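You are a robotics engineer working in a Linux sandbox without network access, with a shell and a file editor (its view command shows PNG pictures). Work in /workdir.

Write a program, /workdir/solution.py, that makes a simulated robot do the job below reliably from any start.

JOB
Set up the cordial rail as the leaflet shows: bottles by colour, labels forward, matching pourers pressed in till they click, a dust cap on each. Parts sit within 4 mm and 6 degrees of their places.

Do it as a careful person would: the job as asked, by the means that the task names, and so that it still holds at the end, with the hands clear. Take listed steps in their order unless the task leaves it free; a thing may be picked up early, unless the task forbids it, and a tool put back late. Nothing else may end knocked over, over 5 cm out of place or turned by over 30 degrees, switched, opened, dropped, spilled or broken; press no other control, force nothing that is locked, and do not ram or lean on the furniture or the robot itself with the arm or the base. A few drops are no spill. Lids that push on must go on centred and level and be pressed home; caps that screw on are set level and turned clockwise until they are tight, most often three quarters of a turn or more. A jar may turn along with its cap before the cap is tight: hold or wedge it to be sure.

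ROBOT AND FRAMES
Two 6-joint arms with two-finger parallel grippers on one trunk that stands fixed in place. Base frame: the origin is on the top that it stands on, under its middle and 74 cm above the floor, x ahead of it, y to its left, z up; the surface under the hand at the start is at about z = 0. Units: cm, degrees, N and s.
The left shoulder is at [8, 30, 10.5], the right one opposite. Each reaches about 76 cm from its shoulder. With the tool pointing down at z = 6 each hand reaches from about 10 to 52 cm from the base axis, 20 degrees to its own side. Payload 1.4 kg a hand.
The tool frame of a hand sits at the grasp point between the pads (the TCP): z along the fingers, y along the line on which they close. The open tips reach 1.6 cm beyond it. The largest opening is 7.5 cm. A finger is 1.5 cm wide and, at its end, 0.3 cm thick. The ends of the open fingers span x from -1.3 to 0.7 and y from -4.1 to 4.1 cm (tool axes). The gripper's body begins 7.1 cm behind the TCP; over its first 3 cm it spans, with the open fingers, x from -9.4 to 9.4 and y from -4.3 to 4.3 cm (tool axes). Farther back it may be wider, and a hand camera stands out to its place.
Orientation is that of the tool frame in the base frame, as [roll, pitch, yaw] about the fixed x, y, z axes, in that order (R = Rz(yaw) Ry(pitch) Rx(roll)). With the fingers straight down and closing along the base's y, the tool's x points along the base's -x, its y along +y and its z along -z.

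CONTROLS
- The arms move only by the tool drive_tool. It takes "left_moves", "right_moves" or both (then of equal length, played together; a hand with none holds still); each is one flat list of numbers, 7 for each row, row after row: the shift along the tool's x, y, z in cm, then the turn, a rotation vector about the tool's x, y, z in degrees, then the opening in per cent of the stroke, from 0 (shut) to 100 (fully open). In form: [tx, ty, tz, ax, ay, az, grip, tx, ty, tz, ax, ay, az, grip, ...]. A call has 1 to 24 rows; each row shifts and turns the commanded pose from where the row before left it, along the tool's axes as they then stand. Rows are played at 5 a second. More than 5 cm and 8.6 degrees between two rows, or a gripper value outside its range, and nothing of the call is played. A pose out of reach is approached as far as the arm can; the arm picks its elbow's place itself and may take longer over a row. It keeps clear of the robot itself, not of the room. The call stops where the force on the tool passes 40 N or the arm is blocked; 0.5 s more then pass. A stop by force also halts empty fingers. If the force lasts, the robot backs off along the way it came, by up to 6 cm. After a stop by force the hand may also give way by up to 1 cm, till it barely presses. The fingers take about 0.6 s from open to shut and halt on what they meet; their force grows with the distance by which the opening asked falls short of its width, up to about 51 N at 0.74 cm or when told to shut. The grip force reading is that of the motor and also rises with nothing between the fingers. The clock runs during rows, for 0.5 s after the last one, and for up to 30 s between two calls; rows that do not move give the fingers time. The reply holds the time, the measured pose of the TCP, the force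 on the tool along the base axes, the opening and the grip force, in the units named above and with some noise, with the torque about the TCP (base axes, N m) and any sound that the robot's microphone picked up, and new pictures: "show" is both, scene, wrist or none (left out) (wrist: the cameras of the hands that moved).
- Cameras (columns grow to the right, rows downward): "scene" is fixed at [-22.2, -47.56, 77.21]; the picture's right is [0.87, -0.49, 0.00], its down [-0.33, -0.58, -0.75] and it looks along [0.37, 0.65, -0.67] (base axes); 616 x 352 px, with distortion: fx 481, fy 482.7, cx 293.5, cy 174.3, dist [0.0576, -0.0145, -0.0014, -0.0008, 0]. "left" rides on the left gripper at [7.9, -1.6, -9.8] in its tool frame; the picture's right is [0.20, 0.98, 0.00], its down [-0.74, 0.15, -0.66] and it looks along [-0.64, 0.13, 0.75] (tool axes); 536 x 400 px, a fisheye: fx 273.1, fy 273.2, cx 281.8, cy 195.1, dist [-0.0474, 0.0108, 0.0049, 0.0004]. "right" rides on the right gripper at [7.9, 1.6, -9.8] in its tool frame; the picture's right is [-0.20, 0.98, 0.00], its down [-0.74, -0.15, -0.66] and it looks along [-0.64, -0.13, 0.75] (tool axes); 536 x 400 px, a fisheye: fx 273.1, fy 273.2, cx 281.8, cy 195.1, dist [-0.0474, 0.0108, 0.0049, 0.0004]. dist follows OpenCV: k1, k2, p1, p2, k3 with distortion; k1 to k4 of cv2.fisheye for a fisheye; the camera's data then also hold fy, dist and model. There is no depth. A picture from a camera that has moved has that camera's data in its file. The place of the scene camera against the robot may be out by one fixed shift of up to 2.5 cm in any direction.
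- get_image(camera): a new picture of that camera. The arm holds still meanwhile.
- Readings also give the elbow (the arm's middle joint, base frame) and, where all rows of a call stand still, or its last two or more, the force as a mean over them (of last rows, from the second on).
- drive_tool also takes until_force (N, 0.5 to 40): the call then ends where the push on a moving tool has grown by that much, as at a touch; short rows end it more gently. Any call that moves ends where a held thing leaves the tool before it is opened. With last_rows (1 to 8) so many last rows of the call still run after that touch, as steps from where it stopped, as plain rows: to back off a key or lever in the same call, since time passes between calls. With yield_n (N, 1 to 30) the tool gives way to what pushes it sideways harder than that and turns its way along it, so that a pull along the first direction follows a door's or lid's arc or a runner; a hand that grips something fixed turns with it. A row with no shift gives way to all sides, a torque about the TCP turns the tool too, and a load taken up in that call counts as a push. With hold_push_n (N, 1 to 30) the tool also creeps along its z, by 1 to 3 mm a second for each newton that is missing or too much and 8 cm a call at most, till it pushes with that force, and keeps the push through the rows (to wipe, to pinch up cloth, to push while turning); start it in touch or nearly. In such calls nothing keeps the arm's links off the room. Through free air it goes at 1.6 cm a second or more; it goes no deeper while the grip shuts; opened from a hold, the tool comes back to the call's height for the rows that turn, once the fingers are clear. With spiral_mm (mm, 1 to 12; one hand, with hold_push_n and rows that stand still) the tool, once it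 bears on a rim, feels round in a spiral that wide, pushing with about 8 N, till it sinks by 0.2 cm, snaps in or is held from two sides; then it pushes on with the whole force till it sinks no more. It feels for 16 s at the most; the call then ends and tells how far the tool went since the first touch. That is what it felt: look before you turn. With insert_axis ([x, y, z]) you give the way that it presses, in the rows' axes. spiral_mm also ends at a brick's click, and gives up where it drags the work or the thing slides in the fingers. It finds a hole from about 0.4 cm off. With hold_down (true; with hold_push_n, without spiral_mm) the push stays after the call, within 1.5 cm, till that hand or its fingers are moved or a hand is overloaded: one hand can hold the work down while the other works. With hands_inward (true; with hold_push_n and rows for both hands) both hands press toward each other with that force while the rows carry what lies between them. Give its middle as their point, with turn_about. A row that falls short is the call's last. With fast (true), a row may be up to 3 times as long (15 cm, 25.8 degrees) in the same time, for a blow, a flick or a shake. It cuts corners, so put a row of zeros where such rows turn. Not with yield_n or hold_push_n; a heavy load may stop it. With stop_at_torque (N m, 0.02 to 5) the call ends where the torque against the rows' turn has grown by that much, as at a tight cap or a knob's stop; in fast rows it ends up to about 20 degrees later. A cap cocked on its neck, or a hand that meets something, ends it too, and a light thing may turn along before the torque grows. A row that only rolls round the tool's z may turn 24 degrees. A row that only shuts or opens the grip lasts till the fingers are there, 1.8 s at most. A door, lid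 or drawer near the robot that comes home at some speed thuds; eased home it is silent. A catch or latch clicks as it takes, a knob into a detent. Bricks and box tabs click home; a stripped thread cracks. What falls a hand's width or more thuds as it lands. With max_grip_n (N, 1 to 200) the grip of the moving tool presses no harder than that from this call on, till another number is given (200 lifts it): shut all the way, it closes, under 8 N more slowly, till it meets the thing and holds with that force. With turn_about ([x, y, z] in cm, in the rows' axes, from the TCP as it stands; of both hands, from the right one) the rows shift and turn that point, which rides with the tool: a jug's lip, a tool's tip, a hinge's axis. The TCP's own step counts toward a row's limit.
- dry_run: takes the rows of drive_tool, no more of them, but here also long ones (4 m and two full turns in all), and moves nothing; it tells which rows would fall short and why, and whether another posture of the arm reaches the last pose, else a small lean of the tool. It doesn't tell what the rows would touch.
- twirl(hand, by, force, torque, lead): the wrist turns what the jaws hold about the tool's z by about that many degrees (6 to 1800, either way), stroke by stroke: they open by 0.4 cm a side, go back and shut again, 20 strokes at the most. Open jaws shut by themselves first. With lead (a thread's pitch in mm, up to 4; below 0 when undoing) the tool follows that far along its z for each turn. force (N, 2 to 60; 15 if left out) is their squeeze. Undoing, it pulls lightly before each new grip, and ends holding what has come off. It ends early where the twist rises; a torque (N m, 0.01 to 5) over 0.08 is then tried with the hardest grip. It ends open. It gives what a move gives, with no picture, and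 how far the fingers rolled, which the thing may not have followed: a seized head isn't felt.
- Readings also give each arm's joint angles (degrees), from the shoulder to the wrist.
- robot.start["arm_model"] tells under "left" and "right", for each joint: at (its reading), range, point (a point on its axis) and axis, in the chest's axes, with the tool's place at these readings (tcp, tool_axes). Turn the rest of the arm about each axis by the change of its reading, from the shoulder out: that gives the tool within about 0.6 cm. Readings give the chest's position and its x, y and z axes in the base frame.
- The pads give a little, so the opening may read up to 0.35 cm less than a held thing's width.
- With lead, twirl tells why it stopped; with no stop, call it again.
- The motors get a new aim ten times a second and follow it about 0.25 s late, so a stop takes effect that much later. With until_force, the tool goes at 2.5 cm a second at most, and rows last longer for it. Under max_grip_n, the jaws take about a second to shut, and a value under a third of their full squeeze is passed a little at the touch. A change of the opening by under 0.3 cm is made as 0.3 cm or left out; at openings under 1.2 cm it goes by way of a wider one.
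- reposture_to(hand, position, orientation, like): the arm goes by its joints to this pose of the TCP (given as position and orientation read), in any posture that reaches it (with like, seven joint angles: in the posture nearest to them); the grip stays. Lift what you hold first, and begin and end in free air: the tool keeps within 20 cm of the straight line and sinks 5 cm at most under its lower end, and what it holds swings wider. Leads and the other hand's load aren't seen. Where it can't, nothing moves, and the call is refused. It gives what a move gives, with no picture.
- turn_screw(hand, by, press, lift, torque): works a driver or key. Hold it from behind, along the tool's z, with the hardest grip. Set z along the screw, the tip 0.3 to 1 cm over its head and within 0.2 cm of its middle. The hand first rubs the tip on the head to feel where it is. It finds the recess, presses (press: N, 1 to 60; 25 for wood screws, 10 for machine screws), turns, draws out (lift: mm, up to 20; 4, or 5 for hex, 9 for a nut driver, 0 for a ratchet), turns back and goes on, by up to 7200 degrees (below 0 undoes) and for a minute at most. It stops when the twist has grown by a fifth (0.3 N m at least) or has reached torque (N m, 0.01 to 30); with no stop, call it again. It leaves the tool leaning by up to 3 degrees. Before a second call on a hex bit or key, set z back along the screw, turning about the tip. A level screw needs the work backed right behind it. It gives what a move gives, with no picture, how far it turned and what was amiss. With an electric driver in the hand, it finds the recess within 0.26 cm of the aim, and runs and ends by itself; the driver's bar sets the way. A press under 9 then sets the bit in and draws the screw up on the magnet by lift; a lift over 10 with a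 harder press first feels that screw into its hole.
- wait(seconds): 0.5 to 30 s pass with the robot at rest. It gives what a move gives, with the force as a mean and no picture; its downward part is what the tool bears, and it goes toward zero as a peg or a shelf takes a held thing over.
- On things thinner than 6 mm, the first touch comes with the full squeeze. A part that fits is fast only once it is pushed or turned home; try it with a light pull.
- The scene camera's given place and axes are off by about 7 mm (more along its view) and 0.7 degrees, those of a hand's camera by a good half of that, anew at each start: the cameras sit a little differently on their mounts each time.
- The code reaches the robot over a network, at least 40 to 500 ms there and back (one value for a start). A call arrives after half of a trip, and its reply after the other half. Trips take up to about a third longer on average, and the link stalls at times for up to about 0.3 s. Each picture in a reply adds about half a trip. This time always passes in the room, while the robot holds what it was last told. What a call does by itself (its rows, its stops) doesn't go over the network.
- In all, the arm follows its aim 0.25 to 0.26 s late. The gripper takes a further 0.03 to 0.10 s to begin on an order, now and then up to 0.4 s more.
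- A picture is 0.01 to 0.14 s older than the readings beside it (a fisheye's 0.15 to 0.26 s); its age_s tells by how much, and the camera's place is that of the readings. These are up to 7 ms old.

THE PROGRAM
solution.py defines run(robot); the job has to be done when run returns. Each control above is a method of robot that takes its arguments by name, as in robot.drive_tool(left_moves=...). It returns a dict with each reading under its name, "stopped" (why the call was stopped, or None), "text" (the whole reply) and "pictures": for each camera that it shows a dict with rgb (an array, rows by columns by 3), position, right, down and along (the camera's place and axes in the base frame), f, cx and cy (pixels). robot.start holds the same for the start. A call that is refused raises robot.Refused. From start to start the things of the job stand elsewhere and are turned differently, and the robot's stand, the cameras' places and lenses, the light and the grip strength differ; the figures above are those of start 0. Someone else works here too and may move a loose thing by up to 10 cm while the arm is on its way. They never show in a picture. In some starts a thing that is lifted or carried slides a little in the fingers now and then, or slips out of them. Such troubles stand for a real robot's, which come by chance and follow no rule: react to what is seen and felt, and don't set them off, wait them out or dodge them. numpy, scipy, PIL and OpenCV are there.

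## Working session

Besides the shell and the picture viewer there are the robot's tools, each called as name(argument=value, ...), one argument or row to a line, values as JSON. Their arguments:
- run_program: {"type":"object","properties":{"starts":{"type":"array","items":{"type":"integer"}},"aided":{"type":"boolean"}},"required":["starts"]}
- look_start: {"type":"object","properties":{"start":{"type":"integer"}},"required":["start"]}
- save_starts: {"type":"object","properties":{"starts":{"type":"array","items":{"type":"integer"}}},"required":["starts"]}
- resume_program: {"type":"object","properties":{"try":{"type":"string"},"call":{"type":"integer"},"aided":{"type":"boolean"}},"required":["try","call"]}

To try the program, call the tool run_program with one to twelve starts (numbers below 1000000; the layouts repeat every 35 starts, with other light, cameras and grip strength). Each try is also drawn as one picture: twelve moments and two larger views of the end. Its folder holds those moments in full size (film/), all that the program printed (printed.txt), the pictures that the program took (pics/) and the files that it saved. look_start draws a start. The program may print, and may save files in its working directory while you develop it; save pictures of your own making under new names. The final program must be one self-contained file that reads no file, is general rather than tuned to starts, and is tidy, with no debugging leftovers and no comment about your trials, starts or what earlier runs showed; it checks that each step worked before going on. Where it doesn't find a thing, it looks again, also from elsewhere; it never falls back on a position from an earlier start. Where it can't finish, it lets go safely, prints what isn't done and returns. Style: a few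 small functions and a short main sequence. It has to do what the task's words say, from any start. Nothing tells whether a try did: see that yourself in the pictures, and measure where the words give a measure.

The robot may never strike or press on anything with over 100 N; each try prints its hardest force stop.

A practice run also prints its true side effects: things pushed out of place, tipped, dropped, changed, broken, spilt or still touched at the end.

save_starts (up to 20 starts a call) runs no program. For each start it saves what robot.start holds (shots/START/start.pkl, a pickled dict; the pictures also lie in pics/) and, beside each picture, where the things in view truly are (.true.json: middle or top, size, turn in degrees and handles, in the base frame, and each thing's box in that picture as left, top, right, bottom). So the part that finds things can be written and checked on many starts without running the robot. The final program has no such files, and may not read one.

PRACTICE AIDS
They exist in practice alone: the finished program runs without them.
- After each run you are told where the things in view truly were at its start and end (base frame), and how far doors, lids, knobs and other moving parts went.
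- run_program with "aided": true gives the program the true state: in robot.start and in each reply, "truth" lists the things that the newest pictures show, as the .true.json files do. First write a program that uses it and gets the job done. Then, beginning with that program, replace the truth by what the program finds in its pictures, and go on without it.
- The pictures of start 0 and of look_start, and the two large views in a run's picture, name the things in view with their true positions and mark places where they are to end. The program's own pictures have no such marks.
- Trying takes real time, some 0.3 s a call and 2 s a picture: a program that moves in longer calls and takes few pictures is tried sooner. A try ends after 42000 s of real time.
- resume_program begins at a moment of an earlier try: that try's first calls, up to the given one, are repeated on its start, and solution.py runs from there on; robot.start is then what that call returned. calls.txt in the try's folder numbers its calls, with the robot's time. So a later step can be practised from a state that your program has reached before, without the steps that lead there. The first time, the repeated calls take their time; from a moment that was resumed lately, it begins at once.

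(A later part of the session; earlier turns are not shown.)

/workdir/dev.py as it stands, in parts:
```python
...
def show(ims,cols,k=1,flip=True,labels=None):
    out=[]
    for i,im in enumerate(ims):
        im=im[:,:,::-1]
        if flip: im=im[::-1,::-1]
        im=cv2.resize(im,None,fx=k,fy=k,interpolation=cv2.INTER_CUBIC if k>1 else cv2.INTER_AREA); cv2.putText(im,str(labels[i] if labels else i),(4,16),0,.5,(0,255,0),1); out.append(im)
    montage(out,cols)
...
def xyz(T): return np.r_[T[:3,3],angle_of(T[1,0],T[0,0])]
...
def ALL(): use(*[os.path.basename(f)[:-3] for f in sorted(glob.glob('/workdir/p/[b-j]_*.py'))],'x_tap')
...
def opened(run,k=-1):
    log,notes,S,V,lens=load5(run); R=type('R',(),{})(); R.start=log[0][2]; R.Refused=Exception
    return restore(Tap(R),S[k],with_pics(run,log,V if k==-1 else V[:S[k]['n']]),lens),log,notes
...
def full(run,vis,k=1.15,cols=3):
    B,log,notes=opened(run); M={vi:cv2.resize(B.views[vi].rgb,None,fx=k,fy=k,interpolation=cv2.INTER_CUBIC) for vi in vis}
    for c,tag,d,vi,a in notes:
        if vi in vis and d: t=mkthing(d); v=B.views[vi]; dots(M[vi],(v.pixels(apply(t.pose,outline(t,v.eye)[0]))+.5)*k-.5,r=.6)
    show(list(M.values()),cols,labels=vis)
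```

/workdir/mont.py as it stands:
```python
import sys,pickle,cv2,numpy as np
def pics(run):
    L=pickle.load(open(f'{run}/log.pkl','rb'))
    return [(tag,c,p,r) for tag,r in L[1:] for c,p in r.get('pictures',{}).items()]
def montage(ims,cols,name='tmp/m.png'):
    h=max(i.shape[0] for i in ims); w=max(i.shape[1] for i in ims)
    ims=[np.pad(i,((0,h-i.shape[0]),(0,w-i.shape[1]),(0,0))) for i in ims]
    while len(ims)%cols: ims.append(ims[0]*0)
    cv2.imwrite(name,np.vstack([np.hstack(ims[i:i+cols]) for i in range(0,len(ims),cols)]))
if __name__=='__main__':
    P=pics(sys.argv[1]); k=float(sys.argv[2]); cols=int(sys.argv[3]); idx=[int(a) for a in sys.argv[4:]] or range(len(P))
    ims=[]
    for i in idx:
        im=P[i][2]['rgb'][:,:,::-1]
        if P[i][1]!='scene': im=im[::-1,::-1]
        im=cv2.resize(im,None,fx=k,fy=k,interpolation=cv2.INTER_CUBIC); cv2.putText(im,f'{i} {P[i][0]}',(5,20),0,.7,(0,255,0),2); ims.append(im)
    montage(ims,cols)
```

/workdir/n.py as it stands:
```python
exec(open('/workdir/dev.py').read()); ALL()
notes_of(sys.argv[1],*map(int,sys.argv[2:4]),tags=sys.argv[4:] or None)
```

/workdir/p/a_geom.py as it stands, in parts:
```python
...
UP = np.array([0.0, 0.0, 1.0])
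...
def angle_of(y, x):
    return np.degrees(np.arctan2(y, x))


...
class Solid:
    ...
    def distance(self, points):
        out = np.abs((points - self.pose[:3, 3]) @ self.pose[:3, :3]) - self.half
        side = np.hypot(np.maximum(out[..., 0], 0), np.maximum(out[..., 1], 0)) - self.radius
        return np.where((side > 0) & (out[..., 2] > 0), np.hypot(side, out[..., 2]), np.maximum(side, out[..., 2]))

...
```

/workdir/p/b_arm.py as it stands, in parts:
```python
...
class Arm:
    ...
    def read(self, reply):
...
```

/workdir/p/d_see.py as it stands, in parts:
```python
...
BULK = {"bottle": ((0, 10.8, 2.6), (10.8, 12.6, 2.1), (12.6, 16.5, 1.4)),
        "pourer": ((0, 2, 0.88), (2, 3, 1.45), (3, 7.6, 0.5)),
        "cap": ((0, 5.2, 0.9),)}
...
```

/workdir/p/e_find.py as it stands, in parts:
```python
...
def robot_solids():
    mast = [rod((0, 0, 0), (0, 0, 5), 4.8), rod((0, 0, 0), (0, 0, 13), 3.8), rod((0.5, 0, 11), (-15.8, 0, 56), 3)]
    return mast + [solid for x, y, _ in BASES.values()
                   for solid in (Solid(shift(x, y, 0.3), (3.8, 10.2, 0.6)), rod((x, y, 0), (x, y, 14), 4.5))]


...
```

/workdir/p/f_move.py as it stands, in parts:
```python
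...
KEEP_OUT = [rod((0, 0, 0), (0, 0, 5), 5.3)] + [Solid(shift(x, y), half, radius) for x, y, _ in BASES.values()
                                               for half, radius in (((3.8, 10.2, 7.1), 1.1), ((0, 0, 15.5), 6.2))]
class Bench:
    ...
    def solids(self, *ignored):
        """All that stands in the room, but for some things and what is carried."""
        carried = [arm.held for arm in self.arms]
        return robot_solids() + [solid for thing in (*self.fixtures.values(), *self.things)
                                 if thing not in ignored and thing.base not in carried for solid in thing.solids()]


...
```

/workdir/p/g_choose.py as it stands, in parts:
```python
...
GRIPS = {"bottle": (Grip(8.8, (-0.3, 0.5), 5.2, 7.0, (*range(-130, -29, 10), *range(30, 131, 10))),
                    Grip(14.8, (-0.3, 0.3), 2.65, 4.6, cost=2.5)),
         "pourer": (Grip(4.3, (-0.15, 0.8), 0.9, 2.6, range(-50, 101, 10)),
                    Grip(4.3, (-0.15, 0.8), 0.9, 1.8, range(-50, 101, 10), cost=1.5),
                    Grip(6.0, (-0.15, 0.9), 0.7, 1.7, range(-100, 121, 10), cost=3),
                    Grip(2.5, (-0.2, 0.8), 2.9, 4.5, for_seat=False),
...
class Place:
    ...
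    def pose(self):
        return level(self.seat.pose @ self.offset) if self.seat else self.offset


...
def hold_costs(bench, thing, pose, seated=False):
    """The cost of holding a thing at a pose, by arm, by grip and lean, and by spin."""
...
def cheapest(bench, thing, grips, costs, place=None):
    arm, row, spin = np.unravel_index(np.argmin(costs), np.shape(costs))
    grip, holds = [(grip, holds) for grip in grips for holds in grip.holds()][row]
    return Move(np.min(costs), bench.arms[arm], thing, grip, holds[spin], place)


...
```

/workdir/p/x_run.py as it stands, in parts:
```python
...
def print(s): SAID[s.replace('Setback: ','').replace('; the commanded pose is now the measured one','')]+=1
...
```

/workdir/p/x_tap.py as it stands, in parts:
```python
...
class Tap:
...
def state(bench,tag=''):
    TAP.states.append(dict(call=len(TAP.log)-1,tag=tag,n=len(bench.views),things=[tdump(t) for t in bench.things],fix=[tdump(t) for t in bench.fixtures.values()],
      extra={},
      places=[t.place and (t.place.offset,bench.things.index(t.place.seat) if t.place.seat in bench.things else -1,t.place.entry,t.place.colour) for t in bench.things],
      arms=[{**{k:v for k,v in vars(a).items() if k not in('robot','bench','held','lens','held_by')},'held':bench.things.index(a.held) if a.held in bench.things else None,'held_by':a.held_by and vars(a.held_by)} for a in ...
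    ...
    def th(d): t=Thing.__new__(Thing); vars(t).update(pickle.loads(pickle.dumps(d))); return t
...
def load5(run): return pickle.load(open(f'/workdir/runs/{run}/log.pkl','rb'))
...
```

run_program(
  starts=[0,3,4,6,7,10,11,12,33],
  aided=true,
)

```text
start 0: the program ran to its end; ended at 4506 s after 1937 calls; force stops 0; side effects: none; picture: runs/028_start0/film.png
truly, at the start (base frame, cm): cherry cordial bottle middle [23.0, 60.1, 8.3], turned 82.0 degrees; black dust cap middle [6.5, 14.3, 2.6], turned 86.0 degrees; lemon cordial bottle middle [7.3, 50.7, 8.3], turned -171.0 degrees; black dust cap middle [15.3, -11.4, 3.4], turned 71.0 degrees; mint cordial bottle middle [8.7, 59.5, 8.3], turned -173.0 degrees; black dust cap middle [1.1, 16.3, 2.6], turned 75.0 degrees; violet cordial bottle middle [30.8, 54.1, 8.3], turned 99.0 degrees; black dust cap middle [9.2, -12.3, 3.4], turned -91.0 degrees; red pourer middle [20.4, -6.6, 4.8], turned -91.0 degrees; yellow pourer middle [26.6, 0.5, 1.5], turned 69.0 degrees; green pourer middle [20.2, -12.6, 4.8], turned -91.0 degrees; purple pourer middle [36.1, -7.1, 1.5], turned 75.0 degrees; leaflet middle [45.2, 20.3, 13.3], turned -84.0 degrees; pourer holder middle [17.8, -9.5, 1.5], turned -91.0 degrees
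truly, at the end (base frame, cm): cherry cordial bottle middle [21.0, 37.8, 8.8], turned -90.0 degrees; black dust cap middle [21.0, 21.0, 20.8], turned 34.0 degrees; lemon cordial bottle middle [21.0, 29.3, 8.8], turned -89.0 degrees; black dust cap middle [20.8, 12.2, 20.9], turned 149.0 degrees; mint cordial bottle middle [21.0, 21.0, 8.8], turned -89.0 degrees; black dust cap middle [20.9, 29.3, 20.8], turned -45.0 degrees; violet cordial bottle middle [20.8, 12.3, 8.8], turned -92.0 degrees; black dust cap middle [20.9, 37.8, 20.8], turned 45.0 degrees; red pourer middle [21.0, 37.8, 18.8], turned 5.0 degrees; yellow pourer middle [21.0, 29.3, 18.8], turned -51.0 degrees; green pourer middle [21.0, 21.0, 18.8], turned -112.0 degrees; purple pourer middle [20.8, 12.3, 18.8], turned -98.0 degrees
the green bottle cannot be set down as it is held | While freeing the hands: the green bottle cannot be set down as it is held x30 | the right arm finds no free way x4 | the green bottle is no longer where it was | the yellow pourer is not where it was | the right hand is held up | a pose is out of reach | The rail is set up.

start 3: the program ran to its end; ended at 2989 s after 1496 calls; force stops 0; side effects: none; picture: runs/028_start3/film.png
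truly, at the start (base frame, cm): cherry cordial bottle middle [69.2, 36.3, 8.3], turned -7.0 degrees; black dust cap middle [24.2, 3.0, 2.6], turned -157.0 degrees; lemon cordial bottle middle [53.7, 36.1, 8.3], turned -14.0 degrees; black dust cap middle [8.0, -7.7, 2.6], turned -5.0 degrees; mint cordial bottle middle [59.2, 51.0, 8.3], turned -21.0 degrees; black dust cap middle [23.2, 9.9, 2.6], turned 161.0 degrees; violet cordial bottle middle [63.5, 20.3, 8.3], turned -25.0 degrees; black dust cap middle [11.8, -2.0, 3.4], turned -137.0 degrees; red pourer middle [26.5, -1.5, 1.5], turned -54.0 degrees; yellow pourer middle [33.2, -15.5, 1.5], turned -115.0 degrees; green pourer middle [19.4, -10.0, 4.8], turned -137.0 degrees; purple pourer middle [27.0, -19.1, 1.5], turned 37.0 degrees; pourer holder middle [19.8, -6.1, 1.5], turned -137.0 degrees; leaflet middle [64.6, 0.3, 13.3], turned -136.0 degrees
truly, at the end (base frame, cm): cherry cordial bottle middle [52.0, 22.5, 8.8], turned -136.0 degrees; black dust cap middle [45.8, 16.5, 20.8], turned -97.0 degrees; lemon cordial bottle middle [45.9, 16.4, 8.8], turned -136.0 degrees; black dust cap middle [34.2, 4.5, 20.8], turned 73.0 degrees; mint cordial bottle middle [40.2, 10.5, 8.8], turned -137.0 degrees; black dust cap middle [40.0, 10.5, 20.9], turned -108.0 degrees; violet cordial bottle middle [34.3, 4.5, 8.8], turned -136.0 degrees; black dust cap middle [52.0, 22.5, 20.8], turned -58.0 degrees; red pourer middle [52.0, 22.5, 18.8], turned -174.0 degrees; yellow pourer middle [45.9, 16.4, 18.8], turned -167.0 degrees; green pourer middle [40.2, 10.5, 18.8], turned -56.0 degrees; purple pourer middle [34.3, 4.5, 18.8], turned -157.0 degrees
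the green bottle is not between the fingers | the red pourer cannot be set down as it is held | The rail is set up.

start 4: the program ran to its end; ended at 3218 s after 1608 calls; force stops 0; side effects: none; picture: runs/028_start4/film.png
truly, at the start (base frame, cm): cherry cordial bottle middle [39.7, 37.5, 8.3], turned 5.0 degrees; black dust cap middle [25.7, -29.7, 3.4], turned -90.0 degrees; lemon cordial bottle middle [10.8, 14.4, 8.3], turned 60.0 degrees; black dust cap middle [20.9, -44.9, 2.6], turned 157.0 degrees; mint cordial bottle middle [26.7, 43.2, 8.3], turned 85.0 degrees; black dust cap middle [20.3, -26.9, 3.4], turned -150.0 degrees; violet cordial bottle middle [39.2, 19.1, 8.3], turned 33.0 degrees; black dust cap middle [22.2, -37.9, 3.4], turned 27.0 degrees; red pourer middle [31.7, -29.8, 4.8], turned -90.0 degrees; yellow pourer middle [51.5, -36.6, 1.5], turned -6.0 degrees; green pourer middle [38.2, -46.5, 1.5], turned 103.0 degrees; purple pourer middle [41.8, -39.7, 1.5], turned -178.0 degrees; pourer holder middle [29.2, -32.8, 1.5], turned -90.0 degrees; leaflet middle [59.8, -7.9, 13.3], turned -98.0 degrees
truly, at the end (base frame, cm): cherry cordial bottle middle [35.9, 7.6, 8.8], turned -91.0 degrees; black dust cap middle [36.1, -17.7, 20.8], turned -49.0 degrees; lemon cordial bottle middle [36.1, -0.7, 8.8], turned -88.0 degrees; black dust cap middle [36.1, -0.6, 20.8], turned -22.0 degrees; mint cordial bottle middle [36.2, -9.1, 8.8], turned -90.0 degrees; black dust cap middle [35.9, 7.6, 20.8], turned -140.0 degrees; violet cordial bottle middle [36.1, -17.7, 8.8], turned -90.0 degrees; black dust cap middle [36.1, -9.1, 20.8], turned 124.0 degrees; red pourer middle [35.9, 7.6, 18.8], turned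 -63.0 degrees; yellow pourer middle [36.1, -0.7, 18.8], turned -138.0 degrees; green pourer middle [36.2, -9.1, 18.8], turned -148.0 degrees; purple pourer middle [36.1, -17.7, 18.8], turned 56.0 degrees
stopped in row 9 (right hand): the held thing left the tool | a pose is out of reach | The rail is set up.

start 6: the program ran to its end; ended at 3071 s after 1515 calls; force stops 0; side effects: none; picture: runs/028_start6/film.png
truly, at the start (base frame, cm): cherry cordial bottle middle [51.5, 40.8, 8.3], turned -4.0 degrees; black dust cap middle [27.5, -5.5, 2.6], turned -61.0 degrees; lemon cordial bottle middle [38.6, 38.2, 8.3], turned 175.0 degrees; black dust cap middle [25.2, -35.8, 3.4], turned 56.0 degrees; mint cordial bottle middle [26.4, 40.8, 8.3], turned -92.0 degrees; black dust cap middle [28.4, -14.4, 2.6], turned -122.0 degrees; violet cordial bottle middle [37.5, 25.9, 8.3], turned 64.0 degrees; black dust cap middle [21.4, -40.9, 0.9], turned 19.0 degrees; red pourer middle [40.3, -12.9, 1.5], turned 169.0 degrees; yellow pourer middle [37.5, -23.4, 1.5], turned -103.0 degrees; green pourer middle [28.1, -31.9, 4.8], turned -71.0 degrees; purple pourer middle [33.3, -30.1, 4.8], turned -71.0 degrees; pourer holder middle [24.8, -29.8, 1.5], turned -71.0 degrees; leaflet middle [62.1, 13.2, 13.3], turned -90.0 degrees
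truly, at the end (base frame, cm): lemon cordial bottle middle [36.2, 9.3, 8.8], turned -89.0 degrees; black dust cap middle [36.1, -7.8, 20.8], turned 30.0 degrees; mint cordial bottle middle [36.2, 0.6, 8.8], turned -90.0 degrees; black dust cap middle [36.1, 9.3, 20.8], turned -72.0 degrees; violet cordial bottle middle [36.2, -7.8, 8.8], turned -87.0 degrees; black dust cap middle [36.2, 0.6, 20.8], turned 142.0 degrees; yellow pourer middle [36.2, 9.3, 18.8], turned -132.0 degrees; green pourer middle [36.2, 0.6, 18.8], turned 14.0 degrees; purple pourer middle [36.2, -7.8, 18.8], turned -69.0 degrees
The rail is set up.

start 7: the program ran to its end; ended at 3287 s after 1454 calls; force stops 0; side effects: none; picture: runs/028_start7/film.png
truly, at the start (base frame, cm): cherry cordial bottle middle [43.9, 35.1, 8.3], turned -96.0 degrees; black dust cap middle [25.9, -26.9, 3.4], turned -84.0 degrees; lemon cordial bottle middle [18.7, 11.9, 8.3], turned 128.0 degrees; black dust cap middle [24.7, -30.6, 3.4], turned -29.0 degrees; mint cordial bottle middle [27.3, 36.4, 8.3], turned -39.0 degrees; black dust cap middle [20.9, -27.5, 3.4], turned -84.0 degrees; violet cordial bottle middle [43.4, 26.8, 8.3], turned 125.0 degrees; black dust cap middle [8.3, -43.9, 2.6], turned -1.0 degrees; red pourer middle [30.0, -21.2, 1.5], turned 180.0 degrees; yellow pourer middle [37.0, -20.4, 1.5], turned -26.0 degrees; green pourer middle [32.2, -37.7, 1.5], turned 2.0 degrees; purple pourer middle [38.7, -36.5, 1.5], turned -122.0 degrees; pourer holder middle [29.7, -29.6, 1.5], turned -84.0 degrees; leaflet middle [54.1, -2.1, 13.3], turned -86.0 degrees
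truly, at the end (base frame, cm): cherry cordial bottle middle [30.9, 12.8, 8.8], turned -89.0 degrees; black dust cap middle [31.2, -4.1, 20.8], turned -30.0 degrees; lemon cordial bottle middle [31.1, 4.4, 8.8], turned -90.0 degrees; black dust cap middle [31.2, -12.7, 20.8], turned -18.0 degrees; mint cordial bottle middle [31.2, -4.1, 8.8], turned -91.0 degrees; black dust cap middle [30.8, 12.8, 20.8], turned -48.0 degrees; violet cordial bottle middle [31.2, -12.7, 8.8], turned -91.0 degrees; black dust cap middle [8.3, -43.9, 2.6], turned -1.0 degrees; red pourer middle [30.9, 12.8, 18.8], turned 135.0 degrees; green pourer middle [31.2, -4.1, 18.8], turned -139.0 degrees; purple pourer middle [31.2, -12.7, 18.8], turned 141.0 degrees
the purple pourer is not where it was | no hand can get at the yellow pourer x12 | Not done: the pourer of the yellow cordial, the cap of the yellow cordial

start 10: the program ran to its end; ended at 3391 s after 1571 calls; force stops 0; side effects: none; picture: runs/028_start10/film.png
truly, at the start (base frame, cm): cherry cordial bottle middle [47.0, 12.6, 8.3], turned -49.0 degrees; black dust cap middle [32.1, -55.6, 3.4], turned 82.0 degrees; lemon cordial bottle middle [25.0, -10.2, 8.3], turned 99.0 degrees; black dust cap middle [15.7, -65.6, 2.6], turned 37.0 degrees; mint cordial bottle middle [32.3, 10.5, 8.3], turned 59.0 degrees; black dust cap middle [24.7, -45.0, 2.6], turned 58.0 degrees; violet cordial bottle middle [45.2, -4.8, 8.3], turned -109.0 degrees; black dust cap middle [21.3, -65.1, 2.6], turned 119.0 degrees; red pourer middle [36.5, -53.0, 4.8], turned -90.0 degrees; yellow pourer middle [47.9, -55.9, 1.5], turned 71.0 degrees; green pourer middle [36.7, -65.3, 1.5], turned -18.0 degrees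; purple pourer middle [47.1, -61.8, 1.5], turned 59.0 degrees; pourer holder middle [34.0, -56.0, 1.5], turned -90.0 degrees; scrap tray middle [35.0, 71.0, 1.3], turned -90.0 degrees
truly, at the end (base frame, cm): cherry cordial bottle middle [36.1, -12.2, 8.8], turned -89.0 degrees; black dust cap middle [36.1, -12.2, 20.8], turned 134.0 degrees; lemon cordial bottle middle [35.9, -20.7, 8.8], turned -89.0 degrees; black dust cap middle [36.1, -37.7, 20.8], turned 108.0 degrees; mint cordial bottle middle [36.2, -29.3, 8.8], turned -91.0 degrees; black dust cap middle [35.9, -20.7, 20.8], turned 167.0 degrees; violet cordial bottle middle [36.1, -37.7, 8.8], turned -88.0 degrees; black dust cap middle [36.2, -29.3, 20.8], turned -150.0 degrees; red pourer middle [36.1, -12.2, 18.8], turned -19.0 degrees; yellow pourer middle [35.9, -20.7, 18.8], turned -150.0 degrees; green pourer middle [36.2, -29.3, 18.8], turned 104.0 degrees; purple pourer middle [36.1, -37.7, 18.8], turned 166.0 degrees
the red bottle does not go in | The rail is set up.

start 11: the program ran to its end; ended at 3865 s after 1682 calls; force stops 0; side effects: none; picture: runs/028_start11/film.png
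truly, at the start (base frame, cm): cherry cordial bottle middle [75.2, 24.3, 8.3], turned 75.0 degrees; black dust cap middle [18.6, 3.7, 2.6], turned -2.0 degrees; lemon cordial bottle middle [54.9, 34.8, 8.3], turned -129.0 degrees; black dust cap middle [12.8, -8.5, 3.4], turned -134.0 degrees; mint cordial bottle middle [61.7, 46.8, 8.3], turned -22.0 degrees; black dust cap middle [14.4, 5.8, 0.9], turned -13.0 degrees; violet cordial bottle middle [63.0, 30.0, 8.3], turned -103.0 degrees; black dust cap middle [8.4, -7.4, 3.4], turned 75.0 degrees; red pourer middle [21.3, -8.3, 4.8], turned -134.0 degrees; yellow pourer middle [25.2, -12.1, 4.8], turned -134.0 degrees; green pourer middle [13.8, -17.0, 1.5], turned 171.0 degrees; purple pourer middle [19.6, -23.8, 1.5], turned -44.0 degrees; pourer holder middle [17.4, -8.7, 1.5], turned -134.0 degrees; leaflet middle [60.9, -1.8, 13.3], turned -137.0 degrees
truly, at the end (base frame, cm): cherry cordial bottle middle [52.0, 22.4, 8.8], turned -137.0 degrees; black dust cap middle [46.1, 16.4, 20.8], turned -19.0 degrees; lemon cordial bottle middle [46.2, 16.4, 8.8], turned -133.0 degrees; black dust cap middle [51.9, 22.4, 20.8], turned -59.0 degrees; mint cordial bottle middle [40.3, 10.3, 8.8], turned -137.0 degrees; black dust cap middle [34.3, 4.4, 20.8], turned -60.0 degrees; violet cordial bottle middle [34.3, 4.4, 8.8], turned -136.0 degrees; black dust cap middle [40.2, 10.3, 20.8], turned 135.0 degrees; red pourer middle [52.0, 22.4, 18.8], turned -25.0 degrees; yellow pourer middle [46.2, 16.4, 18.8], turned -59.0 degrees; green pourer middle [40.3, 10.3, 18.8], turned -92.0 degrees; purple pourer middle [34.3, 4.4, 18.8], turned -142.0 degrees
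stopped in row 7 (left hand): the held thing left the tool | stopped in row 11 (left hand): the held thing left the tool | the red pourer is not between the fingers | The rail is set up.

start 12: the program ran to its end; ended at 4158 s after 1983 calls; force stops 0; side effects: none; picture: runs/028_start12/film.png
truly, at the start (base frame, cm): cherry cordial bottle middle [34.3, 32.2, 8.3], turned 75.0 degrees; black dust cap middle [22.3, -26.8, 3.4], turned -88.0 degrees; lemon cordial bottle middle [19.7, 18.4, 8.3], turned -105.0 degrees; black dust cap middle [22.5, -32.8, 3.4], turned -88.0 degrees; mint cordial bottle middle [34.1, 41.7, 8.3], turned -125.0 degrees; black dust cap middle [19.6, -20.2, 0.9], turned -176.0 degrees; violet cordial bottle middle [35.8, 21.8, 8.3], turned -103.0 degrees; black dust cap middle [19.4, -43.9, 2.6], turned -64.0 degrees; red pourer middle [27.5, -21.7, 1.5], turned -162.0 degrees; yellow pourer middle [39.9, -25.4, 1.5], turned -63.0 degrees; green pourer middle [34.1, -46.1, 1.5], turned -166.0 degrees; purple pourer middle [45.3, -46.6, 1.5], turned 121.0 degrees; pourer holder middle [25.9, -29.7, 1.5], turned -88.0 degrees; leaflet middle [58.5, -14.6, 13.3], turned -87.0 degrees
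truly, at the end (base frame, cm): cherry cordial bottle middle [36.2, 7.5, 8.8], turned -90.0 degrees; lemon cordial bottle middle [36.2, -0.7, 8.8], turned -89.0 degrees; black dust cap middle [36.2, -9.3, 20.8], turned -64.0 degrees; mint cordial bottle middle [36.1, -9.3, 8.8], turned -88.0 degrees; violet cordial bottle middle [36.2, -17.5, 8.8], turned -91.0 degrees; black dust cap middle [36.1, -17.6, 20.8], turned 54.0 degrees; yellow pourer middle [36.2, -0.7, 18.8], turned -147.0 degrees; green pourer middle [36.1, -9.3, 18.8], turned -123.0 degrees; purple pourer middle [36.2, -17.5, 18.8], turned 151.0 degrees
no hand can get at the red pourer x2 | Not done: the pourer of the red cordial

start 33: the program ran to its end; ended at 7254 s after 3382 calls; force stops 0; side effects: none; picture: runs/028_start33/film.png
truly, at the start (base frame, cm): cherry cordial bottle middle [17.7, 5.2, 8.3], turned 23.0 degrees; black dust cap middle [5.6, -49.3, 3.4], turned -79.0 degrees; lemon cordial bottle middle [-13.2, -8.0, 8.3], turned -153.0 degrees; black dust cap middle [0.7, -68.6, 2.6], turned -34.0 degrees; mint cordial bottle middle [-3.8, 9.8, 8.3], turned -60.0 degrees; black dust cap middle [-0.3, -49.4, 3.4], turned -73.0 degrees; violet cordial bottle middle [20.9, -4.7, 8.3], turned -156.0 degrees; black dust cap middle [4.0, -55.7, 3.4], turned -2.0 degrees; red pourer middle [11.5, -48.2, 4.8], turned -79.0 degrees; yellow pourer middle [24.4, -49.1, 1.5], turned -180.0 degrees; green pourer middle [12.6, -54.1, 4.8], turned -79.0 degrees; purple pourer middle [18.3, -67.5, 1.5], turned -61.0 degrees; leaflet middle [42.5, -16.1, 13.3], turned -91.0 degrees; pourer holder middle [9.6, -51.6, 1.5], turned -79.0 degrees
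truly, at the end (base frame, cm): cherry cordial bottle middle [16.0, -12.4, 8.8], turned -91.0 degrees; black dust cap middle [5.6, -49.2, 3.4], turned -79.0 degrees; lemon cordial bottle middle [15.8, -20.9, 8.8], turned -91.0 degrees; black dust cap middle [15.8, -28.9, 21.8], turned 85.0 degrees; mint cordial bottle middle [15.9, -29.1, 8.8], turned -92.0 degrees; black dust cap middle [16.0, -12.3, 20.8], turned 78.0 degrees; violet cordial bottle middle [16.2, -37.4, 8.8], turned -86.0 degrees; black dust cap middle [15.8, -20.8, 20.8], turned 144.0 degrees; red pourer middle [16.0, -12.4, 18.8], turned 2.0 degrees; yellow pourer middle [15.8, -20.9, 18.8], turned 115.0 degrees; green pourer middle [15.9, -29.1, 18.8], turned -125.0 degrees; purple pourer middle [16.2, -37.4, 18.8], turned -117.0 degrees
the left arm fell short x8 | While freeing the hands: the left arm fell short x36 | the right arm finds no free way x5 | the purple bottle cannot be looked at x2 | a pose is out of reach x2 | the green bottle cannot be set down as it is held x2 | the purple pourer is not where it was | the left hand is held up x4 | the purple pourer cannot be set down as it is held x4 | the right arm fell short | the green pourer is not between the fingers | no hand can get at the purple bottle x4 | no hand can get at the cap x11 | the cap had to be searched for | the cap cannot be set down as it is held | Not done: the cap of the green cordial, the bottle of the purple cordial, the cap of the purple cordial
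```

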